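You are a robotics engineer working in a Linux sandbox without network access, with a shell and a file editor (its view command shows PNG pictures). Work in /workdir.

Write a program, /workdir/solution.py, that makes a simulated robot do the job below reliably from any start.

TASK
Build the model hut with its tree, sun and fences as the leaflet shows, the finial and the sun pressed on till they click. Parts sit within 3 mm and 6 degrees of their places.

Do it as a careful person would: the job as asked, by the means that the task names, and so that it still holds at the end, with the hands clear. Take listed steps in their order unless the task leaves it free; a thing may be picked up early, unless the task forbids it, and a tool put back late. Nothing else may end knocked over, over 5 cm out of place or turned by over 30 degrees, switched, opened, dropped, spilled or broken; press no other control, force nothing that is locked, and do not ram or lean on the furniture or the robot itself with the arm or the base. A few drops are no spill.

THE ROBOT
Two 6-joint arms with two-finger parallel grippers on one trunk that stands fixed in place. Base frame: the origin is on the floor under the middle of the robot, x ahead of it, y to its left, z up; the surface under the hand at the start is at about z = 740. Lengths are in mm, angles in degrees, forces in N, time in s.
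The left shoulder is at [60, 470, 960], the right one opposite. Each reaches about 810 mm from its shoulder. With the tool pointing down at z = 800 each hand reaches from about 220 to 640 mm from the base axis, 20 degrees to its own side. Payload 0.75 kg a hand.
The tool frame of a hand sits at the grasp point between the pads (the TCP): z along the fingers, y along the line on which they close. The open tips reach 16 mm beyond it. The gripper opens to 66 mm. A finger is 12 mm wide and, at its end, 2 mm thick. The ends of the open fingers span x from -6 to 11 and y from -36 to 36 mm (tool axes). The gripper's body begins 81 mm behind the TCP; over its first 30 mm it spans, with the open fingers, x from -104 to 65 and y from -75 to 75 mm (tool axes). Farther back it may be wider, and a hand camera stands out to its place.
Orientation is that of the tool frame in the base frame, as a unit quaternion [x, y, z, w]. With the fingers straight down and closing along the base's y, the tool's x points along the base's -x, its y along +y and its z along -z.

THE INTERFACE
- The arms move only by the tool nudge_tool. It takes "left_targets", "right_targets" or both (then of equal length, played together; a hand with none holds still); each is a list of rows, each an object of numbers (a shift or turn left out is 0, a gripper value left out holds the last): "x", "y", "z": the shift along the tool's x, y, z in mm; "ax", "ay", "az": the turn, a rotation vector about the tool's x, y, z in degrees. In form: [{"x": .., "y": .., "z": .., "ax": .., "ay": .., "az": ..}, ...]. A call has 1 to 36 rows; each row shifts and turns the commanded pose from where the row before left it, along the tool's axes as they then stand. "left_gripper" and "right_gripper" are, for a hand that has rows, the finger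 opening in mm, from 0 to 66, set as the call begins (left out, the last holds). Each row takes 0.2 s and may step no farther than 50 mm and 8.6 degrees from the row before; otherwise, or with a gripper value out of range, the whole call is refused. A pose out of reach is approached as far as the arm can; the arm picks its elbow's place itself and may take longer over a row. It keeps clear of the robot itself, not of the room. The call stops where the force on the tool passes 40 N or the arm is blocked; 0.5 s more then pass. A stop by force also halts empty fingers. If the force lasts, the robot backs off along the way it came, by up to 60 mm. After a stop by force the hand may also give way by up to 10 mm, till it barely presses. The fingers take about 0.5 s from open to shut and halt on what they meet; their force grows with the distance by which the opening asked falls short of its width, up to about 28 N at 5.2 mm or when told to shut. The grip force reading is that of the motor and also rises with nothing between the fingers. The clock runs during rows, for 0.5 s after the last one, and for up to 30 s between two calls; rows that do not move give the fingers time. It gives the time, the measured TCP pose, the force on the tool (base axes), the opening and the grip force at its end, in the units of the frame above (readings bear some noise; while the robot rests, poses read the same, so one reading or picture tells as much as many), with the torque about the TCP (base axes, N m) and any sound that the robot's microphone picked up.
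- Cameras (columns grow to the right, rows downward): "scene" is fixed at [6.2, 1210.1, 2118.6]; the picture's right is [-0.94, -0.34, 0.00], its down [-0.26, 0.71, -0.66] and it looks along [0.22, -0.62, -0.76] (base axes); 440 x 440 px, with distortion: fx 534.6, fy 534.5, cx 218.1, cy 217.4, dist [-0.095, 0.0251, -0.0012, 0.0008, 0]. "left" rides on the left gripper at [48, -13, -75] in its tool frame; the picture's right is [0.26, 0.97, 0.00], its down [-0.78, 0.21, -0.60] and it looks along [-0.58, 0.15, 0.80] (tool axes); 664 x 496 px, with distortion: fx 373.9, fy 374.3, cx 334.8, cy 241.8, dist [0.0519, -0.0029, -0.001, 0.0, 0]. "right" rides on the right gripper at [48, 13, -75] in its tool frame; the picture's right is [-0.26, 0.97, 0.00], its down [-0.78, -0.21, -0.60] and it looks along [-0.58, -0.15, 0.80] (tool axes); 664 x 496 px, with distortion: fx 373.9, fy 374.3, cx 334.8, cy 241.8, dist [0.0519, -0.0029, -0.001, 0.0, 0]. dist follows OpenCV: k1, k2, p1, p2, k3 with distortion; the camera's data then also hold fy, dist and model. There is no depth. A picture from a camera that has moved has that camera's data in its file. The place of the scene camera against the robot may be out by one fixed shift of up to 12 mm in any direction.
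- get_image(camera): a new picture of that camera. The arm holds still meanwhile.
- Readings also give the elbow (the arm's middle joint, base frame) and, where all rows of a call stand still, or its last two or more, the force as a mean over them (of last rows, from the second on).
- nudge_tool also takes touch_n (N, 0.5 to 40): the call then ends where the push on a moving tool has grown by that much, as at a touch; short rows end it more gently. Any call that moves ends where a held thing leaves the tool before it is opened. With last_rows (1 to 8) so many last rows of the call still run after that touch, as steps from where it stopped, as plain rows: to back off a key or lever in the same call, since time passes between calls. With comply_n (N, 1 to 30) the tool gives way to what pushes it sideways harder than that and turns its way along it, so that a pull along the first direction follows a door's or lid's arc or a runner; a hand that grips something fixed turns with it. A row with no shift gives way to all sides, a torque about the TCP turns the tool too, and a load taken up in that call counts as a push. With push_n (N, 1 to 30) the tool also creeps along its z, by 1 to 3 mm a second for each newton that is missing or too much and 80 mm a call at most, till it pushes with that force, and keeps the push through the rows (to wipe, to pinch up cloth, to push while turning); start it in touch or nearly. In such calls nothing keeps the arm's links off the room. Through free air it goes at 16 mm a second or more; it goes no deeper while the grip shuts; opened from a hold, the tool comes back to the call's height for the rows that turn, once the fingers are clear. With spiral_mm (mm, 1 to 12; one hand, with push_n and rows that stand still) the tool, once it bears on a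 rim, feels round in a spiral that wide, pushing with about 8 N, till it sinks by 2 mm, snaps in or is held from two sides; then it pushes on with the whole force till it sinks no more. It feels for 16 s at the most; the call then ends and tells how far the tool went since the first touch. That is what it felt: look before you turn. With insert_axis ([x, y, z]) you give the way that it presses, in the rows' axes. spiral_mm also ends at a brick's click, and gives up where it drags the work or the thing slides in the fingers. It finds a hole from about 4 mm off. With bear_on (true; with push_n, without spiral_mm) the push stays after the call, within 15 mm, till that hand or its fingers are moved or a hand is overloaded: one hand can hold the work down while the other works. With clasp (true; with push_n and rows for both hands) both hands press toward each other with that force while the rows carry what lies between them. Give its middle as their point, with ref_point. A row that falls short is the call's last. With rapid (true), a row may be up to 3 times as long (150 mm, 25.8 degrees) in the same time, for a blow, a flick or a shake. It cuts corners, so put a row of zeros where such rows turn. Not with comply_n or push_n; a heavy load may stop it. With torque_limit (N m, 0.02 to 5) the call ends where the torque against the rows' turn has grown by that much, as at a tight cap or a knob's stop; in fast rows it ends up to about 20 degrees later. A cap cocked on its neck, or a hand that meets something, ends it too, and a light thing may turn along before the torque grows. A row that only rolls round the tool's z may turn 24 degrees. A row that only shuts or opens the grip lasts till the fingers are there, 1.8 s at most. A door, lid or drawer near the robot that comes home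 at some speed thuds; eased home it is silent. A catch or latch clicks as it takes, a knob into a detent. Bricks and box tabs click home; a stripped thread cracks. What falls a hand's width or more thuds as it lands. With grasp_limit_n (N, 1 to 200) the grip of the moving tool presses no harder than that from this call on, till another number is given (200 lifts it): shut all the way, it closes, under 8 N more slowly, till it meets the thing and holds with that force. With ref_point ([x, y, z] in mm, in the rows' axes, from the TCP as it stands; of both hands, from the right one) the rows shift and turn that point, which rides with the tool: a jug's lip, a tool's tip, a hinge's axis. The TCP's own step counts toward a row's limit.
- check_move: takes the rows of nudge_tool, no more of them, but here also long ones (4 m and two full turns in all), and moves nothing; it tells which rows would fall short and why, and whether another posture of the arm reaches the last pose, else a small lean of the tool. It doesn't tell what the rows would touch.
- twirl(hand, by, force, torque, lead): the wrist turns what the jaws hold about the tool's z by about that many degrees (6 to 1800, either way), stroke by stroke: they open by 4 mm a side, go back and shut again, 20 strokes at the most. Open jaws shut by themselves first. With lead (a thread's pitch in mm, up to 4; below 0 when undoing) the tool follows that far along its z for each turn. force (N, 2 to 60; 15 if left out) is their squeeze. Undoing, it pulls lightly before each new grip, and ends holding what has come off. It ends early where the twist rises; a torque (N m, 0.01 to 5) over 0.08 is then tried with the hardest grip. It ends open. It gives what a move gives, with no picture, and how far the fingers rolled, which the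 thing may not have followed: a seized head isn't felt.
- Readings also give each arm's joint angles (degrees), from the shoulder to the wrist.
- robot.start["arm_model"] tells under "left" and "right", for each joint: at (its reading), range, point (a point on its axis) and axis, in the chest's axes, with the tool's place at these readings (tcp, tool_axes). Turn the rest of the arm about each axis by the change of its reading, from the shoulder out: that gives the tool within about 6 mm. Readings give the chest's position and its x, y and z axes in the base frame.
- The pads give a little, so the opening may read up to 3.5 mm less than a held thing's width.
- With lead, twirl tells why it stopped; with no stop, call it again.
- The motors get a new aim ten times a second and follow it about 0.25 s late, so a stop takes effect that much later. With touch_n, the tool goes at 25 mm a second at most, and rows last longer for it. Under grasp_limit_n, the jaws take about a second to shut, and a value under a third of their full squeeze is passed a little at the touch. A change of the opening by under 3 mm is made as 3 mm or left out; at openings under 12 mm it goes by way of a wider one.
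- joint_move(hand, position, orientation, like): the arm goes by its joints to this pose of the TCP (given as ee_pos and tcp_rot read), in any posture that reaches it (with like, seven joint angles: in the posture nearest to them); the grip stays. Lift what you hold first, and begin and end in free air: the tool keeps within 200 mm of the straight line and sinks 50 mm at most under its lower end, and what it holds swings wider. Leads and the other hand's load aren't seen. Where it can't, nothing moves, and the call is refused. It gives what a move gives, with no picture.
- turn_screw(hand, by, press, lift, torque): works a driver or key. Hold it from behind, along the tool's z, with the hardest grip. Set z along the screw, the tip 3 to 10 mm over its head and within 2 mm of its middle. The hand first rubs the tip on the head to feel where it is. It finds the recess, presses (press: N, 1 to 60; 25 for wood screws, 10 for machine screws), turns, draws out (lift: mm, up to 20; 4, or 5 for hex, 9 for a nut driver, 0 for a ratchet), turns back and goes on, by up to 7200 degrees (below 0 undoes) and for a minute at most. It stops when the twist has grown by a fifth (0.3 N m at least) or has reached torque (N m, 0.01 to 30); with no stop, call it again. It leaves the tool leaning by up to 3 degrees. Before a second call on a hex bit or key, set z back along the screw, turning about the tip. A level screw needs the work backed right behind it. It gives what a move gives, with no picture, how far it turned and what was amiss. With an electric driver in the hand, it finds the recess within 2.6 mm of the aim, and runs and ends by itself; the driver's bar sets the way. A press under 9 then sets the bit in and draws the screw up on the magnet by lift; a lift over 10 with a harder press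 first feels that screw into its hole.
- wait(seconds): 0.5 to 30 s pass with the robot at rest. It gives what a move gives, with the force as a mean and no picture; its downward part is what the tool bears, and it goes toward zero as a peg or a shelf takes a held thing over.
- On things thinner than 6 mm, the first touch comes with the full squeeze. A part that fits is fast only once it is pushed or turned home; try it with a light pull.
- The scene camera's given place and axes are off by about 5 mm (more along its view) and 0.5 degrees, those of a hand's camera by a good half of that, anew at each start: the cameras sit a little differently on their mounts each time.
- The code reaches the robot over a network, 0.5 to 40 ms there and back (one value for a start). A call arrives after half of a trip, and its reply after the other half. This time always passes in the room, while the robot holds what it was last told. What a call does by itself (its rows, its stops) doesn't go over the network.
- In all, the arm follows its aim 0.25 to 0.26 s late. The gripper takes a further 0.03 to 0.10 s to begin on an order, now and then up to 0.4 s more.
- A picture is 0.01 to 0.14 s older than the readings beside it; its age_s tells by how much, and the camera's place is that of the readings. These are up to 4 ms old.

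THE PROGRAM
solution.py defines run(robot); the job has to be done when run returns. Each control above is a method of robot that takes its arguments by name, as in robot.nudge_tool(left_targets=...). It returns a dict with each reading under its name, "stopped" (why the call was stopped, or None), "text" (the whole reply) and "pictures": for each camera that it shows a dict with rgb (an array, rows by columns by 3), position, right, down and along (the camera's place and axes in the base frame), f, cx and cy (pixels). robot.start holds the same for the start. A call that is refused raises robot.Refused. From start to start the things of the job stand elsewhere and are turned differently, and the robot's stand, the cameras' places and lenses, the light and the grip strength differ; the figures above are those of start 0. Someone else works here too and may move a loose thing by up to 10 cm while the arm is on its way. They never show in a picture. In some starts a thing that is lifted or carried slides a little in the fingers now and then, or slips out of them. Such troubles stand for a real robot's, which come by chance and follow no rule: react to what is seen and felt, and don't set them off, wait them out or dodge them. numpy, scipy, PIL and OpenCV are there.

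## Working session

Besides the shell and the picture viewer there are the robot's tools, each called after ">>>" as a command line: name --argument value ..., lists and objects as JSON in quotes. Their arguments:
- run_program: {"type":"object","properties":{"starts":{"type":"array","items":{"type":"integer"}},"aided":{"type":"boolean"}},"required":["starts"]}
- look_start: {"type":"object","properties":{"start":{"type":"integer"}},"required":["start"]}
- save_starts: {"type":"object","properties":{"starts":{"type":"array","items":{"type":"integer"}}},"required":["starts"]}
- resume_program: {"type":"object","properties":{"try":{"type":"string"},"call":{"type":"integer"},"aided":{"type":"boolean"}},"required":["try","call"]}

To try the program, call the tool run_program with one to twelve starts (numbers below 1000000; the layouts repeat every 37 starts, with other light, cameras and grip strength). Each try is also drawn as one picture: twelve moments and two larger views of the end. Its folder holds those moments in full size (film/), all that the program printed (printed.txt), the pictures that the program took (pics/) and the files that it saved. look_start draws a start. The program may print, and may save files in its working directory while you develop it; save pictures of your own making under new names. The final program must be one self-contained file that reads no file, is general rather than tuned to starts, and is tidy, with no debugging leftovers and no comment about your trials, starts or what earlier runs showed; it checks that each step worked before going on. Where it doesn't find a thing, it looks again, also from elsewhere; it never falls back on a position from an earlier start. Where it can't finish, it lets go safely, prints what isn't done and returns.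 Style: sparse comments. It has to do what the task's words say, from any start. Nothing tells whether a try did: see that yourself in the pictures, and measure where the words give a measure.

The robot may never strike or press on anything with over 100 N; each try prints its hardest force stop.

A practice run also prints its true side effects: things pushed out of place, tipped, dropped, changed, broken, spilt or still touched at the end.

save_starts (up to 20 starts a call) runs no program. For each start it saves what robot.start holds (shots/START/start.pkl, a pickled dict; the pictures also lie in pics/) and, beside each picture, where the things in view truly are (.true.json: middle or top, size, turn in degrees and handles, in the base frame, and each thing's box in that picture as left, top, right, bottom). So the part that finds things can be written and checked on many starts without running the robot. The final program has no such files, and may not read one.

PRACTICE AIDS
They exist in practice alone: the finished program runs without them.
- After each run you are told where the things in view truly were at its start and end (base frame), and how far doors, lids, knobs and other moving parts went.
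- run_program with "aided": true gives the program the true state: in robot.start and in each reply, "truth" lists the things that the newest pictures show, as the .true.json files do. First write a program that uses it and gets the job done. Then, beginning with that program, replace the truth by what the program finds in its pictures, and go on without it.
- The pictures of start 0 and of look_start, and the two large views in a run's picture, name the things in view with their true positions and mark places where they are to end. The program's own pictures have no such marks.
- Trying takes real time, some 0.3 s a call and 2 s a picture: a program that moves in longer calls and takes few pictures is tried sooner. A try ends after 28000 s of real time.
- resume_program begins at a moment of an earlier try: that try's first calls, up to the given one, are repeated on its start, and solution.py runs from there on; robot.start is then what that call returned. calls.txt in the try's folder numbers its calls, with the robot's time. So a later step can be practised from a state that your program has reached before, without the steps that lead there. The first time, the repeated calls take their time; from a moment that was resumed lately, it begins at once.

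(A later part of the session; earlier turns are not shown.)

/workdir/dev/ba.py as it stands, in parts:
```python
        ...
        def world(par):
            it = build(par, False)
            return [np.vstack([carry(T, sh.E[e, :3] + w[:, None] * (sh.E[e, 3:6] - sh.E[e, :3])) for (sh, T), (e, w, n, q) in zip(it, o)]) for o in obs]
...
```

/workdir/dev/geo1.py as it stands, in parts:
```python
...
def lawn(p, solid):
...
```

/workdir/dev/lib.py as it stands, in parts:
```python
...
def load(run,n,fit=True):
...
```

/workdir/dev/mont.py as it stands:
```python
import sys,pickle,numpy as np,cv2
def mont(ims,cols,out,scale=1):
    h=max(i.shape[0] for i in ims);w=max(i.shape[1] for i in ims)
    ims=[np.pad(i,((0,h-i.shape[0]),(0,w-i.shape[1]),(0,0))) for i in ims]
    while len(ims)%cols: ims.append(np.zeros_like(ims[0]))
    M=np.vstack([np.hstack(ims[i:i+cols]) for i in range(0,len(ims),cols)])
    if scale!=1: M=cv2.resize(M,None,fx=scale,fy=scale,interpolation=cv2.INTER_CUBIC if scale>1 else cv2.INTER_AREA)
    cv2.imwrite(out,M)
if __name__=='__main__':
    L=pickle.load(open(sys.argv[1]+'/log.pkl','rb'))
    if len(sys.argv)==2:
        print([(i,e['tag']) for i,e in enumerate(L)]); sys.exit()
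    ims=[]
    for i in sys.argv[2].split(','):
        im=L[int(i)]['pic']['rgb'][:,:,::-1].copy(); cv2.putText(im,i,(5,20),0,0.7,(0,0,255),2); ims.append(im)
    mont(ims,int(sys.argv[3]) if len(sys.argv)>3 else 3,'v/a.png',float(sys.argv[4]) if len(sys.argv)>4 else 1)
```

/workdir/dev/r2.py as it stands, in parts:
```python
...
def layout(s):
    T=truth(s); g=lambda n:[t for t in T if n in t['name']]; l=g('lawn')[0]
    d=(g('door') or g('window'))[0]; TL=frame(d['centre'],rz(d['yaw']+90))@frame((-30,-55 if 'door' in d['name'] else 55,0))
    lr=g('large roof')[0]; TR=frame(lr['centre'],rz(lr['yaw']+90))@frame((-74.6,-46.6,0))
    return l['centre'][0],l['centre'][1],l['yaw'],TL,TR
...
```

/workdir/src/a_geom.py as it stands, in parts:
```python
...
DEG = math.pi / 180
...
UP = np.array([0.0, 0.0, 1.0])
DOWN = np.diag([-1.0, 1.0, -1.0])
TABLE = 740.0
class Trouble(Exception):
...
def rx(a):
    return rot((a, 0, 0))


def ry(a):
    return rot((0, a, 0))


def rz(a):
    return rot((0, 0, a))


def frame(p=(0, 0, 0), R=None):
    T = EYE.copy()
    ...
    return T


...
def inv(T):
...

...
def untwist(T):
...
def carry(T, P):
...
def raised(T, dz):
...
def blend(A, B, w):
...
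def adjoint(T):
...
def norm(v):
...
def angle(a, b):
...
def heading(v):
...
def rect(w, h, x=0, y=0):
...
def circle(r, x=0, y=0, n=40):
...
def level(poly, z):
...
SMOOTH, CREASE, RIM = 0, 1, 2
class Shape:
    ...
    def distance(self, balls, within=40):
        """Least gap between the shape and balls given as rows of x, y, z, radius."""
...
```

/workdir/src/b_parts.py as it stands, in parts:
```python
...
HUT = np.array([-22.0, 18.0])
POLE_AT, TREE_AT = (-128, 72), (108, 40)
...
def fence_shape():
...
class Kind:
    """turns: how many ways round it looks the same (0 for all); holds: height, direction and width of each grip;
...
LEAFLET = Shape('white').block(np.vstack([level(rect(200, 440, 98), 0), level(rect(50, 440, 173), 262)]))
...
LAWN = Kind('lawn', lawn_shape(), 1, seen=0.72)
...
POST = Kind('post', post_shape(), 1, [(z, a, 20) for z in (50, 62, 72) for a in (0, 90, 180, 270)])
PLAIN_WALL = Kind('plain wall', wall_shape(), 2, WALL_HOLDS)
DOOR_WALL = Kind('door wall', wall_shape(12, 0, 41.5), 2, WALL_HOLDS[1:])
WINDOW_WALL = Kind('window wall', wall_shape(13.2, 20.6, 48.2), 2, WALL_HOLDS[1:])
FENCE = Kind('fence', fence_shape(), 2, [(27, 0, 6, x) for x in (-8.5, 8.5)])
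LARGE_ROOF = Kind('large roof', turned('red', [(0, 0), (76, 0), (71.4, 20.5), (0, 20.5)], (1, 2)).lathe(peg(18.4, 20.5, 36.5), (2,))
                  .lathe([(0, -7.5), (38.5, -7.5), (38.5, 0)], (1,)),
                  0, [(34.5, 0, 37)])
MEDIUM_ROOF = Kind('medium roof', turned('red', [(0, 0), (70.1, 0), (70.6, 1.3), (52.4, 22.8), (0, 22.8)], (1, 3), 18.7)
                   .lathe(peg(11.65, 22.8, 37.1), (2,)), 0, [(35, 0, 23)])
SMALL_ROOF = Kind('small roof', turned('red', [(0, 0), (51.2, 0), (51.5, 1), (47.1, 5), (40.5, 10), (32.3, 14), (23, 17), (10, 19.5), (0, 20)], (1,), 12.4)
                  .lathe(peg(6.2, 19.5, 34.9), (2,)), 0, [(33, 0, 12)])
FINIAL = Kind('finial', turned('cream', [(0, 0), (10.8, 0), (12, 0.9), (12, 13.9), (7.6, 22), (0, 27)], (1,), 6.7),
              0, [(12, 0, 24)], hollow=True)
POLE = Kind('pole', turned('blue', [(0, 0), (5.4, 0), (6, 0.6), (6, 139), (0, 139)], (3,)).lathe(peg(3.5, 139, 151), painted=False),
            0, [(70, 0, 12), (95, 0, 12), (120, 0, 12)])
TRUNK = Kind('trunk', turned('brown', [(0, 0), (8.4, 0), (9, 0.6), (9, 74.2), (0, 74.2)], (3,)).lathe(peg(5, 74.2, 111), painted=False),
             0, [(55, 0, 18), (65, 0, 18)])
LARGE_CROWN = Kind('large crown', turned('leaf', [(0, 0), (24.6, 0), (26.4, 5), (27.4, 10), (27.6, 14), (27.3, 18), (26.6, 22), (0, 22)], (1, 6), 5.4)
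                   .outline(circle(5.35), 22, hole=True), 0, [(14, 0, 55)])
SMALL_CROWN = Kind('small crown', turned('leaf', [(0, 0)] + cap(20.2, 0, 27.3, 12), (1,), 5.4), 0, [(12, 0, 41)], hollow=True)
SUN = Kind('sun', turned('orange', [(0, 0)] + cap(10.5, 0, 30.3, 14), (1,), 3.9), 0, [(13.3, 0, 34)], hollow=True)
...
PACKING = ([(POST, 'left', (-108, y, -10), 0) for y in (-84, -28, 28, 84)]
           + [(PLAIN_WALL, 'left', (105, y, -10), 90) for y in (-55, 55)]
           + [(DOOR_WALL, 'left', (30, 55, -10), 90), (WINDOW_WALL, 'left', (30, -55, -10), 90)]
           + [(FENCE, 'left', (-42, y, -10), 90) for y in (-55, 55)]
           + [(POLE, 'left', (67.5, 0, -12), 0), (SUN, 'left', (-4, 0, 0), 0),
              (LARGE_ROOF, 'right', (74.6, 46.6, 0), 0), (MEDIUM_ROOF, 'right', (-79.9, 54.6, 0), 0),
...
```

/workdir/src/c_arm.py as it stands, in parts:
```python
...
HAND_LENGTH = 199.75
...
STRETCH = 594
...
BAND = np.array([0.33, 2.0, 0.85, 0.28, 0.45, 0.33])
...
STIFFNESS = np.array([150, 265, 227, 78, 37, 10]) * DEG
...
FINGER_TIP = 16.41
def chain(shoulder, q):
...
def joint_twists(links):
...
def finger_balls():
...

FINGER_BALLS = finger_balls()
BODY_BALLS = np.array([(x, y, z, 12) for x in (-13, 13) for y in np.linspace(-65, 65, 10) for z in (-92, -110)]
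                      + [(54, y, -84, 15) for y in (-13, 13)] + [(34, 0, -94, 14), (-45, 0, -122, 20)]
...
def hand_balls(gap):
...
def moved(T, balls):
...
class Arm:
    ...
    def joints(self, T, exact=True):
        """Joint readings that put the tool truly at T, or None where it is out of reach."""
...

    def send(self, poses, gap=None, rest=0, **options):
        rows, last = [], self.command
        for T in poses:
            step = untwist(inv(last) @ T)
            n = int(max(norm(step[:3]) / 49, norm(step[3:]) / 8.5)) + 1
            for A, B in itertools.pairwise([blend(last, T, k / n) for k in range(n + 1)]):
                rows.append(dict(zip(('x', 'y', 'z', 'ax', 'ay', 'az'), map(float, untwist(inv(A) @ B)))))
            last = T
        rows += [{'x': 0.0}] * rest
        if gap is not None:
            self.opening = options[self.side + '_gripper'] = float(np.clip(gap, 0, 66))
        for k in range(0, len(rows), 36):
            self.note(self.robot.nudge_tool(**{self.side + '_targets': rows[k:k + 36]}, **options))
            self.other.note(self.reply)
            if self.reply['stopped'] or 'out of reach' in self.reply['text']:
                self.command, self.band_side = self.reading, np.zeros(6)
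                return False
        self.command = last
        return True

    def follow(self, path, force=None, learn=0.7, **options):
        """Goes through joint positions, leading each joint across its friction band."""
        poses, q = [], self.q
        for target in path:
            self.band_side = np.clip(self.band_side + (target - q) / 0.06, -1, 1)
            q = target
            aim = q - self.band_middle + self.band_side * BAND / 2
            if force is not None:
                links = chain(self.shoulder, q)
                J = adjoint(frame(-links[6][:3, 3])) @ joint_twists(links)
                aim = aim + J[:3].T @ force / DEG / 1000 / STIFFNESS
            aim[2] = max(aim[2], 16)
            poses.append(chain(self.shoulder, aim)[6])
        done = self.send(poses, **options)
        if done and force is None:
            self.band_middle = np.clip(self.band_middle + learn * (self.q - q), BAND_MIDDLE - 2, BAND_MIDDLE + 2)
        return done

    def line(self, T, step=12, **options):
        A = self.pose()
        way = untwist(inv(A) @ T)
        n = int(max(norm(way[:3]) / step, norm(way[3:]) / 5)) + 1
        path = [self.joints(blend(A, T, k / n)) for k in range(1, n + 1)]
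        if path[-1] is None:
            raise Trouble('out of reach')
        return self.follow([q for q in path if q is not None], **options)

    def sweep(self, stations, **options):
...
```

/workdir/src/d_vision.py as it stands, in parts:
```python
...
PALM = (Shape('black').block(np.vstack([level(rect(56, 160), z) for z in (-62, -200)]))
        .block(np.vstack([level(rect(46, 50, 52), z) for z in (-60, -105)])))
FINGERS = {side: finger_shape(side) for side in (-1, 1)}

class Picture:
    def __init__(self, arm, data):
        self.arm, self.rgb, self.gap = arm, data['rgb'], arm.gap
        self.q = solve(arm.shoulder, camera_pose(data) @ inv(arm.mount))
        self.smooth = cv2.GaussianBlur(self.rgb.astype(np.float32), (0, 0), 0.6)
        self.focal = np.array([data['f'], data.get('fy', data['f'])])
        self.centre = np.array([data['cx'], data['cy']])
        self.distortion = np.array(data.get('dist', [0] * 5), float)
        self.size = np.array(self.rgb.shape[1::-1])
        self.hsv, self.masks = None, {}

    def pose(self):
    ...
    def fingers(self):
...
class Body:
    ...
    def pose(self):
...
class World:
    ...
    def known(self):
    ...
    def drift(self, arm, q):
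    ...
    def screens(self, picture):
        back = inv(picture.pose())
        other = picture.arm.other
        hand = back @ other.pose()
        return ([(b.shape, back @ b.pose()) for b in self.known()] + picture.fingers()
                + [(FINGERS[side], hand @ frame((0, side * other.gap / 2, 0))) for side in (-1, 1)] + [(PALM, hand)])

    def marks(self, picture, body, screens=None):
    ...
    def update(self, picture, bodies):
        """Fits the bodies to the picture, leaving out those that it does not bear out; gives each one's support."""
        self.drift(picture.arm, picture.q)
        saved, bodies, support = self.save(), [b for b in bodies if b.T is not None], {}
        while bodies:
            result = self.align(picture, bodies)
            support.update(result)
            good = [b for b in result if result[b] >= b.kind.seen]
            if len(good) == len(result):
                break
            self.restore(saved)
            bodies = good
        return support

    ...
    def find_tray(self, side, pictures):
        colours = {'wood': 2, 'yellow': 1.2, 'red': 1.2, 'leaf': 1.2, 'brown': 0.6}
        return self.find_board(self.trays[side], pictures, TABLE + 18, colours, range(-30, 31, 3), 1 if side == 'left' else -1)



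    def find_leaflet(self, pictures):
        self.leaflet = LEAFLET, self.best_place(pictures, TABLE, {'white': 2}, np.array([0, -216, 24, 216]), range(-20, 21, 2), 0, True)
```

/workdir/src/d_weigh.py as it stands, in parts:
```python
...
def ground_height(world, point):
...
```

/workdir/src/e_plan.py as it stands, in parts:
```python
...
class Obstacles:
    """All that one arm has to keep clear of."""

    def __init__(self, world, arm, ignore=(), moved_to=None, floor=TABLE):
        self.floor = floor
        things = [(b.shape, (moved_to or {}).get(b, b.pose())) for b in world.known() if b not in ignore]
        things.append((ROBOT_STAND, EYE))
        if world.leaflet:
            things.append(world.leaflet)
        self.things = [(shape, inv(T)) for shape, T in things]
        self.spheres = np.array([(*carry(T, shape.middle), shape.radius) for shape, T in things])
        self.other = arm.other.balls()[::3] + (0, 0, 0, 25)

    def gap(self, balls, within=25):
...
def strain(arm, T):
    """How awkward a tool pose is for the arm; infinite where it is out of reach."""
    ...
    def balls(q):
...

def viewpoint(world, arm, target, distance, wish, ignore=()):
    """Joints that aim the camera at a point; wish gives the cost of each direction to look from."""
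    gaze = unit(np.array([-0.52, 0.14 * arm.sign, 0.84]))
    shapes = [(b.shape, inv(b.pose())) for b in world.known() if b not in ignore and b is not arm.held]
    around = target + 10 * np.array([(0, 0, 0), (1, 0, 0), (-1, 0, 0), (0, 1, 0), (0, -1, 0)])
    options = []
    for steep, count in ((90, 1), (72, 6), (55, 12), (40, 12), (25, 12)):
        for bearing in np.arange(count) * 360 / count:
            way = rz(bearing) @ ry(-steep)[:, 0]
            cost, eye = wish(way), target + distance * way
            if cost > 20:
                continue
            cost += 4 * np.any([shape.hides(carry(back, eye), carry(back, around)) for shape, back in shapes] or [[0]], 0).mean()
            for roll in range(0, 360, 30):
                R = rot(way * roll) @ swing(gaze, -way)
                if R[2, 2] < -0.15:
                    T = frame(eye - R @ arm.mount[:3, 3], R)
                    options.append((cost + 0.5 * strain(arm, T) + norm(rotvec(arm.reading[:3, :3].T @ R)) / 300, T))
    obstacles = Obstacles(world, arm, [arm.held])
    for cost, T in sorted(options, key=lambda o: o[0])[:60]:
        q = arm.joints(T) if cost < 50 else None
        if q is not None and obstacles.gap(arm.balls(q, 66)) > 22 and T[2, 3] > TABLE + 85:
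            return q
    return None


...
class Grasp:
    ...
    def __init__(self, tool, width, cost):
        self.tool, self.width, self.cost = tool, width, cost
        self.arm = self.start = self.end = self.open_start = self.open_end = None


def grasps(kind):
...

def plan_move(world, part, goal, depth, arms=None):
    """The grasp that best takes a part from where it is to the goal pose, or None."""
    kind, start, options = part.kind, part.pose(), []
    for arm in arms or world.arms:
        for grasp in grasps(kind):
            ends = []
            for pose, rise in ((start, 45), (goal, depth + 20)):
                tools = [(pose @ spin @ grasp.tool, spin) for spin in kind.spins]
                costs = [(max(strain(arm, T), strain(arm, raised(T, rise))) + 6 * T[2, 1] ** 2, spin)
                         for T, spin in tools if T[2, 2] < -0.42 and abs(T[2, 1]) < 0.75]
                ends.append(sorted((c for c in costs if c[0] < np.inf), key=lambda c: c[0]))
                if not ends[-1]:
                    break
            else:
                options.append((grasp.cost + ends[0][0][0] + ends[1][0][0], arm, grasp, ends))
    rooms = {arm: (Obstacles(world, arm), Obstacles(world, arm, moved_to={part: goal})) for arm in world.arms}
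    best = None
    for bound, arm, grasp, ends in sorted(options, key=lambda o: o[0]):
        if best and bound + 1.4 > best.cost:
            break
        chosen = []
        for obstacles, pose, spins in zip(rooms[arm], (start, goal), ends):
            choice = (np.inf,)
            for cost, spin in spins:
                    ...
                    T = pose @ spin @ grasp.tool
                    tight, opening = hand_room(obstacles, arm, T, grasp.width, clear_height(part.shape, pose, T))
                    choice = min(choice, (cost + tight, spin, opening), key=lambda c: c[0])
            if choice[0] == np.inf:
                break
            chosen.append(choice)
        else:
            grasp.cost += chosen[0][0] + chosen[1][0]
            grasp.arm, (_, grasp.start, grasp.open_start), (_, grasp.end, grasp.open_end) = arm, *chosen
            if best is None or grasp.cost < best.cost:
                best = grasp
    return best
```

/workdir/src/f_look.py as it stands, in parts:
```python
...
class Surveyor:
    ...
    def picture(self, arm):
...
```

```bash
cd /workdir && python - <<'E'
import re
def sub(f,a,b,n=1):
    s=open(f).read(); assert a in s,(f,a); open(f,'w').write(s.replace(a,b) if n==0 else s.replace(a,b,n))
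# arms
sub('src/c_arm.py','''    def follow(self, path, force=None, learn=0.7, **options):
        """Goes through joint positions, leading each joint across its friction band."""''','''    def lead_for(self, force):
        """How far the commands must lead the joints for the tool to push with this force."""
        links = chain(self.shoulder, self.q)
        return (adjoint(frame(-links[6][:3, 3])) @ joint_twists(links))[:3].T @ force / DEG / 1000 / STIFFNESS

    def follow(self, path, lead=None, **options):
        """Goes through joint positions, leading each joint across its friction band; lead is for moves in touch."""''')
sub('src/c_arm.py','''            aim = q - self.band_middle + self.band_side * BAND / 2
            if force is not None:
                links = chain(self.shoulder, q)
                J = adjoint(frame(-links[6][:3, 3])) @ joint_twists(links)
                aim = aim + J[:3].T @ force / DEG / 1000 / STIFFNESS
''','''            aim = q - self.band_middle + self.band_side * BAND / 2 + (0 if lead is None else lead)
''')
sub('src/c_arm.py','''        if done and force is None:
            self.band_middle = np.clip(self.band_middle + learn * (self.q - q),''','''        if done and lead is None:
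            self.band_middle = np.clip(self.band_middle + 0.7 * (self.q - q),''')
sub('src/c_arm.py','''    def line(self, T, step=12, **options):
        A = self.pose()
        way = untwist(inv(A) @ T)
        n = int(max(norm(way[:3]) / step, norm(way[3:]) / 5)) + 1
        path = [self.joints(blend(A, T, k / n)) for k in range(1, n + 1)]
        if path[-1] is None:
            raise Trouble('out of reach')
        return self.follow([q for q in path if q is not None], **options)
''','''    def trace(self, poses, **options):
        path = [self.joints(T) for T in poses]
        if path[-1] is None:
            raise Trouble('out of reach')
        return self.follow([q for q in path if q is not None], **options)

    def line(self, T, step=12, **options):
        A = self.pose()
        way = untwist(inv(A) @ T)
        n = int(max(norm(way[:3]) / step, norm(way[3:]) / 5)) + 1
        return self.trace([blend(A, T, k / n) for k in range(1, n + 1)], **options)
''')
sub('src/c_arm.py','''    def send(self''','''    def shapes(self):
        T = self.pose()
        return [(FINGERS[side], T @ frame((0, side * self.gap / 2, 0))) for side in (-1, 1)] + [(PALM, T)]

    def send(self''')
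s=open('src/d_vision.py').read(); a=s.index('PALM = '); b=s.index('\n\nclass Picture'); palm=s[a:b]; open('src/d_vision.py','w').write(s[:a]+s[b:])
sub('src/c_arm.py','FINGER_BALLS = finger_balls()\n',palm+'FINGER_BALLS = finger_balls()\n')
sub('src/d_vision.py','''        other = picture.arm.other
        hand = back @ other.pose()
        return ([(b.shape, back @ b.pose()) for b in self.known()] + picture.fingers()
                + [(FINGERS[side], hand @ frame((0, side * other.gap / 2, 0))) for side in (-1, 1)] + [(PALM, hand)])
''','''        return [(shape, back @ T) for shape, T in [(b.shape, b.pose()) for b in self.known()] + picture.arm.other.shapes()] + picture.fingers()
''')
sub('src/d_vision.py','''        self.drift(picture.arm, picture.q)
''','''        self.drift(picture.arm, picture.q)
        self.drift(picture.arm.other, picture.arm.other.q)
''')
sub('src/d_vision.py','''else -1)



    def find_leaflet''','''else -1)

    def find_leaflet''')
sub('src/b_parts.py',"FENCE = Kind('fence', fence_shape(), 2, [(27, 0, 6, x) for x in (-8.5, 8.5)])","FENCE = Kind('fence', fence_shape(), 2, [(30, 0, 6, x) for x in (-8.5, 8.5)] + [(35, 0, 6, x) for x in (-25.5, 25.5)] + [(31, 90, 62)])")
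open('src/b_parts.py','a').write('''

class Seat:
    """A part's place on the lawn. depth: how far it slides in; on: the seats that carry it;
    half and tilt: the half size of the face that goes first, and how to tip it along x and y so that one corner leads."""

    def __init__(self, kind, at, z, yaw, depth, half, tilt, on=()):
        self.kind, self.T, self.depth, self.on = kind, frame((*at, z), rz(yaw)), depth, on
        self.half, self.tilt = np.broadcast_to(half, 2), np.broadcast_to(tilt, 2)
        self.over_peg = len(on) == 1
        self.clicks = kind in (FINIAL, SUN)


# In the order of the leaflet's steps.
SEATS = ([Seat(POST, HUT + at, -12, yaw, 12, 10, 7) for at, yaw in (((-42, 42), 0), ((42, 42), -90), ((-42, -42), 90), ((42, -42), 180))]
         + [Seat(kind, HUT + at, 0, yaw, 70, (36.4, 3), (3.5, 0), on) for kind, at, yaw, on in (
             (PLAIN_WALL, (0, 42), 0, (0, 1)), (PLAIN_WALL, (-42, 0), 90, (0, 2)),
             (DOOR_WALL, (0, -42), 0, (2, 3)), (WINDOW_WALL, (42, 0), 90, (1, 3)))]
         + [Seat(LARGE_ROOF, HUT, 70, 0, 6.8, 38.5, 0, (4, 5, 6, 7)),
            Seat(MEDIUM_ROOF, HUT, 90.5, 0, 16, 18.4, 0, (8,)),
            Seat(SMALL_ROOF, HUT, 113.3, 0, 14.3, 11.7, 0, (9,)),
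            Seat(FINIAL, HUT, 133.3, 0, 14.9, 6.2, 0, (10,)),
            Seat(POLE, POLE_AT, -12, 0, 12, 6, 10), Seat(TRUNK, TREE_AT, -12, 0, 12, 9, 9),
            Seat(LARGE_CROWN, TREE_AT, 62.2, 0, 36.8, 5, 0, (13,)), Seat(SMALL_CROWN, TREE_AT, 84.2, 0, 14.8, 5, 0, (13,)),
            Seat(SUN, POLE_AT, 127, 0, 12, 3.5, 0, (12,))]
         + [Seat(FENCE, (HUT[0] + x, -80), -10, 0, 10, (31, 3), (2.5, 12)) for x in (56, -56)])
''')
# planning
sub('src/e_plan.py','''def viewpoint(world, arm, target, distance, wish, ignore=()):''','''def viewpoint(world, arm, target, distance, wish, ignore=(), reserved=()):''')
sub('src/e_plan.py','''    shapes = [(b.shape, inv(b.pose())) for b in world.known() if b not in ignore and b is not arm.held]
''','''    shapes = [(b.shape, b.pose()) for b in world.known() if b not in ignore and b is not arm.held] + arm.other.shapes()
    shapes = [(shape, inv(T)) for shape, T in shapes if norm(carry(T, shape.middle) - target) < shape.radius + distance]
''')
sub('src/e_plan.py','(40, 12), (25, 12)):','(40, 12), (25, 18), (12, 18)):')
sub('src/e_plan.py','''    obstacles = Obstacles(world, arm, [arm.held])
    for cost, T in sorted(options, key=lambda o: o[0])[:60]:''','''    obstacles = Obstacles(world, arm, [arm.held])
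    obstacles.other = np.vstack([obstacles.other, *reserved])
    for cost, T in sorted(options, key=lambda o: o[0])[:200]:''')
sub('src/e_plan.py','''def plan_move(world, part, goal, depth, arms=None):
    """The grasp that best takes a part from where it is to the goal pose, or None."""
    kind, start, options = part.kind, part.pose(), []
    for arm in arms or world.arms:''','''def plan_move(world, part, start, goal, depth=0):
    """The grasp that best takes a part from one pose to another, or None."""
    kind, options = part.kind, []
    for arm in world.arms:''')
sub('src/e_plan.py','''    rooms = {arm: (Obstacles(world, arm), Obstacles(world, arm, moved_to={part: goal})) for arm in world.arms}''','''    rooms = {arm: [Obstacles(world, arm, moved_to={part: T}, alone=True) for T in (start, goal)] for arm in world.arms}''')
sub('src/e_plan.py','moved_to=None, floor=TABLE):','moved_to=None, floor=TABLE, alone=False):')
sub('src/e_plan.py','''        self.other = arm.other.balls()[::3] + (0, 0, 0, 25)''','''        self.other = np.zeros((0, 4)) if alone else arm.other.balls()[::3] + (0, 0, 0, 25)''')
sub('src/e_plan.py','''            grasp.arm, (_, grasp.start''','''            grasp.goal = goal
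            grasp.arm, (_, grasp.start''')
sub('src/e_plan.py','self.arm = self.start = self.end =','self.arm = self.goal = self.start = self.end =')
E
cat src/d_vision.py | sed -n 1,16p; grep -n "get_image" runs/011_start8/calls.txt | head -2; head -5 runs/011_start8/calls.txt | cut -c1-200
```

```text
# ---------------------------------------------------------------- pictures

# Hue from and to, saturation from and to, brightness from and to (the table being 1).
COLOURS = {'lawn': [(75, 113, 0.28, 1, 0.15, 9)], 'leaf': [(110, 160, 0.22, 1, 0.15, 9)], 'red': [(-12, 19, 0.22, 1, 0.4, 9)],
           'brown': [(8, 29, 0.27, 0.9, 0.17, 1.6)], 'olive': [(0, 68, 0.25, 0.9, 0.15, 1.3)], 'orange': [(14, 34, 0.52, 1, 0.7, 9)],
           'wood': [(26, 60, 0.24, 0.58, 0.6, 9)], 'yellow': [(34, 66, 0.53, 1, 0.3, 9), (49, 66, 0.33, 1, 1.3, 9)],
           'blue': [(170, 222, 0.11, 0.7, 0.3, 9)], 'white': [(-60, 300, 0, 0.17, 1.15, 9)], 'pale': [(-60, 300, 0, 0.24, 0.6, 9)],
           'cream': [(20, 70, 0.05, 0.3, 1.0, 9)], 'black': [(-60, 300, 0, 0.4, 0, 0.62)]}
# The lawn's glow shifts the colour of what stands on it.
TINTED = {'brown': 'olive', 'white': 'pale'}


class Picture:
    def __init__(self, arm, data):
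        self.arm, self.rgb, self.gap = arm, data['rgb'], arm.gap
        self.q = solve(arm.shoulder, camera_pose(data) @ inv(arm.mount))
3:3 6.0 s get_image
5:5 8.8 s get_image
1 3.2 s nudge_tool
2 6.0 s nudge_tool
3 6.0 s get_image
4 8.8 s nudge_tool
5 8.8 s get_image
```

```bash
cd /workdir && cat > src/e_site.py <<'E'


# ---------------------------------------------------------------- where to build

def wrist_places(k):
    """Where the wrist can be, in the lawn's frame, while a part goes into seat k, and what each of these grasps costs."""
    seat, rows = SEATS[k], []
    built = [(s.kind.shape, inv(s.T)) for s in SEATS[:k + 1]]
    for grasp in grasps(seat.kind):
        hand = hand_balls(min(66, grasp.width + 8))
        for spin in seat.kind.spins if grasp.cost < 3 else ():
            T = seat.T @ spin @ grasp.tool
            balls = moved(T, hand)
            if balls[:, 2].min() > 3 and all(shape.distance(moved(back, balls), 2) > 1.2 for shape, back in built):
                rows.append((*carry(raised(T, seat.depth + 20), (0, 0, -HAND_LENGTH)), grasp.cost))
    return np.array(rows)


def site_costs(world, sites, first=0):
    """How awkward the rest of the building is with the lawn at each x, y and yaw."""
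    total = np.zeros(len(sites))
    c, s = np.cos(sites[:, 2:] * DEG), np.sin(sites[:, 2:] * DEG)
    for k, seat in enumerate(SEATS[first:], first):
        x, y, z, grasp_cost = wrist_places(k).T
        tray = next(entry[1] for entry in PACKING if entry[0] is seat.kind)
        passing = {POST: 4, FENCE: 2.5, TRUNK: 2.5, POLE: 5}.get(seat.kind, 12 if seat.kind.turns else 1.2)
        costs = []
        for arm in world.arms:
            reach = np.sqrt((sites[:, :1] + c * x - s * y - arm.shoulder[0]) ** 2 + (sites[:, 1:2] + s * x + c * y - arm.shoulder[1]) ** 2
                            + (world.lawn.T[2, 3] + z - arm.shoulder[2]) ** 2)
            cost = grasp_cost + np.square(np.maximum(0, reach - 540) / 35) + 15 * (reach > STRETCH - 6)
            costs.append(cost.min(1) + passing * (arm.side != tray))
        total += np.min(costs, 0)
    return total


def slide_poses(start, goal):
    way = untwist(inv(start) @ goal)
    n = int(max(norm(way[:3]) / 12, norm(way[3:]) / 4)) + 1
    return [blend(start, goal, k / n) for k in range(n + 1)]


def choose_site(world, ignore=()):
    """The pose to slide the lawn to, and its cost."""
    start = world.lawn.pose()
    shifts = np.mgrid[-200:21:10, -140:141:10, -45:46:7.5].reshape(3, -1).T
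    sites = shifts + (*start[:2, 3], heading(start[:3, 0]))
    front = min(carry(tray.pose(), tray.shape.points)[:, 0].min() for tray in world.trays.values())
    front = min(front - 40, carry(start, LAWN.shape.points)[:, 0].min() - 1)
    kept = sites[:, 0] - np.abs(150 * np.cos(sites[:, 2] * DEG)) - np.abs(100 * np.sin(sites[:, 2] * DEG)) > front
    shifts, sites = shifts[kept], sites[kept]
    costs = site_costs(world, sites) + norm(shifts[:, :2]) / 100 + np.abs(shifts[:, 2]) / 15 + shifts.any(1)
    corners = rect(300, 200)
    rim = np.vstack([np.linspace(a, b, 20) for a, b in zip(corners, np.roll(corners, 1, 0))])
    rim = level(np.vstack([level(rim, z) for z in (-20, -10, 0)]), 0)
    obstacles = Obstacles(world, world.arms[0], [world.lawn, *ignore], floor=0, alone=True)
    need = min(14, obstacles.gap(moved(start, rim)) - 1)
    for k in np.argsort(costs):
        goal = frame((*sites[k, :2], start[2, 3]), rz(sites[k, 2]))
        if all(obstacles.gap(moved(T, rim)) > need for T in slide_poses(goal, start)):
            return goal, costs[k]


def lawn_grip(world, goal):
    """The arm, its pose in the lawn's frame with a finger in each of two sockets, and how far it can slide the lawn."""
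    poses, options = slide_poses(world.lawn.pose(), goal), []
    for arm in world.arms:
        obstacles = Obstacles(world, arm, [world.lawn], alone=True)
        for rib, spin, lean in itertools.product(range(0, 360, 90), (90, -90), range(-24, 25, 8)):
            tool = frame((*HUT, -3), rz(rib)) @ frame((0, 42, 0), rz(spin) @ ry(-lean) @ DOWN) @ frame((-2.7, 0, 4 - FINGER_TIP))
            strains = []
            for T in [raised(poses[0], 40)] + poses:
                strains.append(strain(arm, T @ tool))
                if strains[-1] > 4 or obstacles.gap(moved(T @ tool, hand_balls(66))) < 8:
                    strains.pop()
                    break
            if len(strains) > min(3, len(poses)):
                cost = max(strains) + (lean / 16) ** 2 + 10 * (len(poses) + 1 - len(strains)) / len(poses)
                options.append((cost, arm, tool, poses[len(strains) - 2]))
    return min(options, key=lambda o: o[0])[1:] if options else None


# ---------------------------------------------------------------- passing parts on

def free_spots(world, part, arms, count=6):
    """Level places with room for a part, within easy reach of these arms."""
    grid = level(np.mgrid[260:600:20, -480:481:20].reshape(2, -1).T, TABLE)
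    front = min(carry(tray.pose(), tray.shape.points)[:, 0].min() for tray in world.trays.values())
    cost = sum(np.square((norm(grid[:, :2] - arm.shoulder[:2]) - 440) / 100) for arm in arms)
    points = part.shape.points
    foot = level(circle(norm(points[points[:, 2] < points[:, 2].min() + 0.1, :2]).max() + (16 if part.kind is SUN else 6), n=12), 0)
    edges = LAWN.shape.edges
    holes = [carry(world.lawn.pose(), edges[edges[:, 12] == RIM, :3])]
    holes += [carry(world.trays[tray].pose() @ frame(at, rz(yaw)), kind.shape.cloud[kind.shape.cloud[:, 2] < 1, :3])
              for kind, tray, at, yaw in PACKING if at[2] or kind is LARGE_ROOF]
    holes = np.vstack(holes)[:, :2]
    obstacles = Obstacles(world, arms[0], [part, *world.bodies[:3]], floor=0, alone=True)
    spots = []
    for place in grid[np.argsort(cost)]:
        if place[0] < front + 10 or norm(holes - place[:2]).min() < foot[0, 0] + 8 or any(norm(place[:2] - s[:2]) < 45 for s in spots):
            continue
        heights = [ground_height(world, place + offset) for offset in foot]
        around = max(ground_height(world, place + offset) for offset in level(circle(part.shape.radius + 8, n=12), 0))
        spot = np.r_[place[:2], heights[0] - points[:, 2].min()]
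        if around == min(heights) and obstacles.gap(moved(frame(spot), part.shape.cloud)) > 18:
            spots.append(spot)
            if len(spots) == count:
                break
    return spots


def resting_poses(world, part, arms):
    yaws = range(0, 180, 45) if part.kind.turns == 2 else (0, 45) if part.kind.turns else (0,)
    return [frame(spot, rz(yaw)) for spot in free_spots(world, part, arms, 8 if len(yaws) == 1 else 4) for yaw in yaws]


def cradle_poses(world, part):
    """Poses of a round part laid on its side in the mouth of an empty pocket."""
    top = part.shape.points[:, 2].max()
    radius = norm(part.shape.points[:, :2]).max()
    others = Obstacles(world, world.arms[0], [part, *world.bodies[:3]], floor=0, alone=True)
    poses = []
    for kind, tray, at, _ in PACKING:
        if kind in (POST, TRUNK):
            centre = carry(world.trays[tray].pose(), (*at[:2], math.sqrt(radius ** 2 - 10.5 ** 2)))
            if others.gap(np.array([[*centre, radius]])) > 8 and norm(centre - part.pose()[:3, 3]) > 30:
                poses += [frame(centre, rz(yaw) @ ry(90 if part.kind is SUN else 104)) @ frame((0, 0, radius - top)) for yaw in range(0, 360, 60)]
    return poses


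def plan_leg(world, part, goal, depth):
    """The next move of a part: to the goal itself, or to a rest from which it gets there better."""
    start = part.pose()
    tilt = angle(start[:3, 2], UP)
    best = None if part.kind is SUN and tilt > 5 else plan_move(world, part, start, goal, depth)
    least = best.cost if best else np.inf
    if least < 6:
        return best
    ends = [plan_move(world, part, T, T, depth) for T in (goal, start)]
    if ends[0] is None:
        return None
    for rest in resting_poses(world, part, [end.arm for end in ends if end]):
        first = plan_move(world, part, start, rest)
        second = first and first.cost / 2 + 3 < least and plan_move(world, part, rest, goal, depth)
        if second and (first.cost + second.cost) / 2 + 3 < least:
            best, least = first, (first.cost + second.cost) / 2 + 3
    if least > 12 and tilt > 95 and part.kind in (SUN, SMALL_CROWN):
        for rest in cradle_poses(world, part):
            first = plan_move(world, part, start, rest)
            second = first and first.cost / 2 < least and plan_move(world, part, rest, frame(rest[:3, 3]))
            if second and (first.cost + second.cost) / 2 < least:
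                best, least = first, (first.cost + second.cost) / 2
    return best
E
cat > dev/dry.py <<'E'
from lib import *
import lib
from r2 import layout,truth
W0=load('011_start8',12,False)[0]
def world_of(s):
    w=load('011_start8',12,False)[0]; x,y,yaw,TL,TR=layout(s)
    for a in w.arms: a.par[:]=0; a.held=None; a.q=a.joints(frame((300,470*a.sign,1060),DOWN)); a.gap=66
    w.lawn.T=frame((x,y,766),rz(yaw)); TL[2,3]=TR[2,3]=758; w.trays['left'].T=TL; w.trays['right'].T=TR
    for b,(k,t,at,ya) in zip(w.parts,PACKING): b.parent=None; b.T=w.trays[t].T@frame(at,rz(ya)); b.sure=True
    w.parts[18].T=TR@frame((185,0,-18)); w.leaflet=(LEAFLET,frame((max(TL[0,3],TR[0,3])+195,y,740)))
    return w
if __name__=='__main__':
  for s in map(int,sys.argv[1:]):
    t=time.time(); w=world_of(s); goal,c=choose_site(w); d=untwist(inv(w.lawn.T)@goal); line='%2d yaw%4d move(%4d,%4d,%3d) c%5.1f '%(s,heading(w.lawn.T[:3,0]),*(goal[:2,3]-w.lawn.T[:2,3]),round(d[5]),c)
    for k in range(3):
        if norm(untwist(inv(w.lawn.T)@goal))<1: break
        g=lawn_grip(w,goal)
        if g is None: line+='NOGRIP '; w.lawn.T=goal; break
        line+='%s%d '%(g[0].side[0],round(angle(g[1][:3,2],-UP))); w.lawn.T=g[2]
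    line+='| '
    if s%2: w.parts[11].T=w.parts[11].T@frame((0,0,30.3),rx(175))
    for seat in SEATS:
        b=next(p for p in w.parts if p.kind is seat.kind and not p.placed); goal=w.lawn.T@seat.T; line+=seat.kind.name[0]+':'
        for leg in range(4):
            g=plan_leg(w,b,goal,seat.depth)
            if g is None: line+='NONE'; break
            line+='%s%.0f'%(g.arm.side[0].upper(),g.cost)+('' if g.cost<4 else '(%d)'%round(angle(g.tool[:3,2],-UP))); b.T=g.goal
            if g.goal is goal: break
        b.T=goal; b.placed=True; line+=' '
    print(line,'%.0fs'%(time.time()-t),flush=True)
E
(timeout 560 python dev/dry.py 0 1 2 3 4 5 6 7 8 9 > /tmp/d1.txt 2>&1 &) ; timeout 560 python dev/dry.py 13 15 16 21 24 26 30 35 36 > /tmp/d2.txt 2>&1; sleep 5; cat /tmp/d1.txt /tmp/d2.txt
```

```text
 0 yaw   0 move( -50,  30,  0) c 11.7 l0 | p:L1 p:L1 p:L1 p:L1 p:L1 p:L1 d:L1 w:L1 l:R2R2R2R2 m:L4(40) s:R1L1 f:R2L2 p:L1 t:R1L1 l:R2L2 s:R4L2 s:L1 f:L2 f:L2  80s
 1 yaw -88 move(-110,   0,  0) c  9.1 l24 | p:L1 p:L2 p:L1 p:L2 p:L2L2 p:L1 d:L1 w:L2 l:R2 m:R3 s:R2 f:R2 p:L1 t:R1 l:R2 s:R4 s:L8(140)L3L1 f:L3 f:L1  31s
 2 yaw  35 move( -60,  10, 45) c 15.2 l0 | p:L1 p:L1 p:L2 p:L1 p:L1 p:L1 d:L1 w:L1 l:R2 m:R2 s:R2 f:R2 p:L1 t:R2L2 l:NONE s:R4(40) s:L2 f:L2 f:L4(40)R5(40)  28s
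 3 yaw  -1 move( -50,  60,  0) c 13.7 l0 | p:L1 p:L1 p:L1 p:L1 p:L1 p:L1 d:L1 w:L1 l:R3 m:R4(40) s:R3 f:R4 p:L1 t:R1L1 l:R2L2 s:R4L2 s:L9(130)L3L2 f:L2 f:L2  52s
 4 yaw -89 move(-110, -20,  0) c  6.9 l8 | p:L1 p:L2 p:L1 p:L1 p:L1 p:L1 d:L1 w:L2 l:R2 m:R3 s:R2 f:R3 p:L1 t:R1 l:R2 s:R4 s:L1 f:L2 f:L1  9s
 5 yaw -91 move(-130, -10,  0) c  8.4 l8 | p:L1 p:L1 p:L1 p:L1 p:L1 p:L1 d:L1 w:L1 l:R2 m:R4 s:R3 f:R3 p:L1 t:R1 l:R2 s:R5(40) s:L9(130)L3L1 f:L2 f:L1  31s
 6 yaw  96 move( -70,  20, -7) c 12.7 l0 | p:L1 p:L1 p:L1 p:L1 p:L1 p:L1 d:L1 w:L1 l:R2 m:R3 s:R3 f:R3 p:L1 t:R1L1 l:R2L3 s:R4L3 s:L1 f:L2 f:L2  36s
13 yaw-160 move( -50,  40,-15) c 11.2 l8 | p:L2 p:L1 p:L1 p:L1 p:L2 p:L1 d:L1 w:L1 l:R2 m:R3 s:R2 f:R3 p:L3 t:R1 l:R2 s:R3 s:L9(130)L3L2 f:L1 f:L2  32s
15 yaw  92 move(-170, -10,  0) c 12.7 l8 | p:L1 p:L1 p:L1 p:L1 p:L1 p:L1 d:L1 w:L1 l:R2 m:R3 s:R2 f:R2 p:L1 t:R1L2 l:R2L6(30) s:R5(40) s:L8(120)L5(40)R3 f:L1 f:L3R3  52s
16 yaw 162 move( -50,  90, 15) c 12.6 l16 | p:L2 p:L1 p:L1 p:L1 p:L1 p:L1 d:L1 w:L1 l:R2 m:R3 s:R2 f:R3 p:L3 t:R1 l:R2 s:R3 s:L3 f:L1 f:L2  9s
21 yaw  10 move( -40,  50, -7) c 13.7 l0 | p:L1 p:L1 p:L1 p:L1 p:L1 p:L1 d:L1 w:L1 l:R4 m:L4(40) s:R4 f:R4(50) p:L1 t:R1L1 l:R2L2 s:R4(30)L2 s:L8(120)L3L2 f:L2 f:L2  55s
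24 yaw-148 move( -80,  30, 45) c 12.2 l8 | p:L1 p:L1 p:L1 p:L1 p:L1 p:L1 d:L1 w:L1 l:R3 m:R4(50) s:R4 f:R4 p:L1 t:R1 l:R2 s:R6(40) s:L1 f:L2 f:L2  7s
26 yaw -12 move( -30,  40,  0) c 11.7 l0 | p:L1 p:L1 p:L1 p:L1 p:L1 p:L1 d:L1 w:L1 l:L6(50) m:L3 s:R2L1 f:R2L2 p:L1 t:R1L1 l:R2L2 s:R5(40)L2 s:L1 f:L2 f:L1  56s
30 yaw  78 move(-120,   0,  7) c 11.6 l0 | p:L2 p:L2 p:L2 p:L2 p:L1 p:L1 d:L1 w:L1 l:R2 m:R3 s:R2 f:R3 p:L1 t:R1L1 l:R2L2 s:R3L3 s:L1 f:L2 f:L2  37s
35 yaw -94 move(-150, -10,  0) c  9.7 l0 | p:L1 p:L1 p:L1 p:L1 p:L1 p:L1 d:L1 w:L1 l:R4(50) m:L3 s:R4 f:R4 p:L1 t:R2 l:R2 s:R4(30) s:L8(120)L3L1 f:L2 f:L2  30s
36 yaw -83 move(-100,  50, -7) c  5.7 r0 | p:L1 p:L2 p:L1 p:L1 p:L1 p:L1 d:L1 w:L2 l:R2 m:R2 s:R2 f:R2 p:L1 t:R1 l:R2 s:R3 s:L1 f:L3 f:L1  11s
```

```bash
cd /workdir && python - <<'E'
s=open('src/e_site.py').read()
a=s.index('def plan_leg')
s=s[:a]+'''def plan_leg(world, part, goal, depth, rested=0):
    """The next move of a part: to the goal itself, or to a rest from which it gets there better."""
    start = part.pose()
    tilt = angle(start[:3, 2], UP)
    best = None if part.kind is SUN and tilt > 5 else plan_move(world, part, start, goal, depth)
    least = best.cost if best else np.inf
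    detour = 2.5 + 3 * rested + 10 * (part.shape.colour == 'yellow')
    if least < detour + 3:
        return best
    ends = [plan_move(world, part, T, T, depth) for T in (goal, start)]
    if ends[0] is None:
        return None
    routes = [(rest, goal, depth) for rest in resting_poses(world, part, [end.arm for end in ends if end])]
    if tilt > 95 and part.kind in (SUN, SMALL_CROWN):
        routes = [(rest, frame(rest[:3, 3]), 0) for rest in cradle_poses(world, part)] + routes * (tilt < 125)
    for k, (rest, end, depth) in enumerate(routes):
        if k >= 3 and least < detour + 4 + k / 2:
            break
        first = plan_move(world, part, start, rest)
        second = first and first.cost + detour < least and plan_move(world, part, rest, end, depth)
        if second and max(first.cost, second.cost) + detour < least:
            best, least = first, max(first.cost, second.cost) + detour
    return best
'''
open('src/e_site.py','w').write(s)
E
cat > /tmp/q.py <<'E'
import sys; sys.path.insert(0,'/workdir/dev')
from dry import *
w=world_of(2); w.lawn.T,_=choose_site(w)
for seat in SEATS[:14]:
    b=next(p for p in w.parts if p.kind is seat.kind and not p.placed); b.T=w.lawn.T@seat.T; b.placed=True
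b=w.parts[17]; goal=w.lawn.T@SEATS[14].T; print(b.T[:3,3],goal[:3,3])
e=[plan_move(w,b,T,T,37) for T in (goal,b.T)]; print([g and (g.arm.side,g.cost) for g in e])
for r in resting_poses(w,b,[g.arm for g in e if g]): print(r[:3,3],[g and (g.arm.side,g.cost) for g in (plan_move(w,b,b.T,r),plan_move(w,b,r,goal,37))])
E
python /tmp/q.py
```

```text
[ 506.22 -407.58  758.  ] [377.36 155.31 828.2 ]
[('left', np.float64(1.5220218797484313)), ('right', np.float64(1.5464446358070585))]
[400. -80. 766.] [('right', np.float64(2.063896605763632)), None]
[ 320. -140.  740.] [('right', np.float64(1.7308197838158843)), None]
[420. 120. 766.] [None, ('left', np.float64(2.212691316875862))]
[480. 140. 766.] [None, ('left', np.float64(1.5464583972629717))]
[520. -60. 740.] [('right', np.float64(2.9777266025998608)), None]
[540.   0. 740.] [None, None]
[540.  60. 740.] [None, ('left', np.float64(2.4281865957603))]
[ 360. -240.  758.] [('right', np.float64(1.5465905862252416)), None]
```

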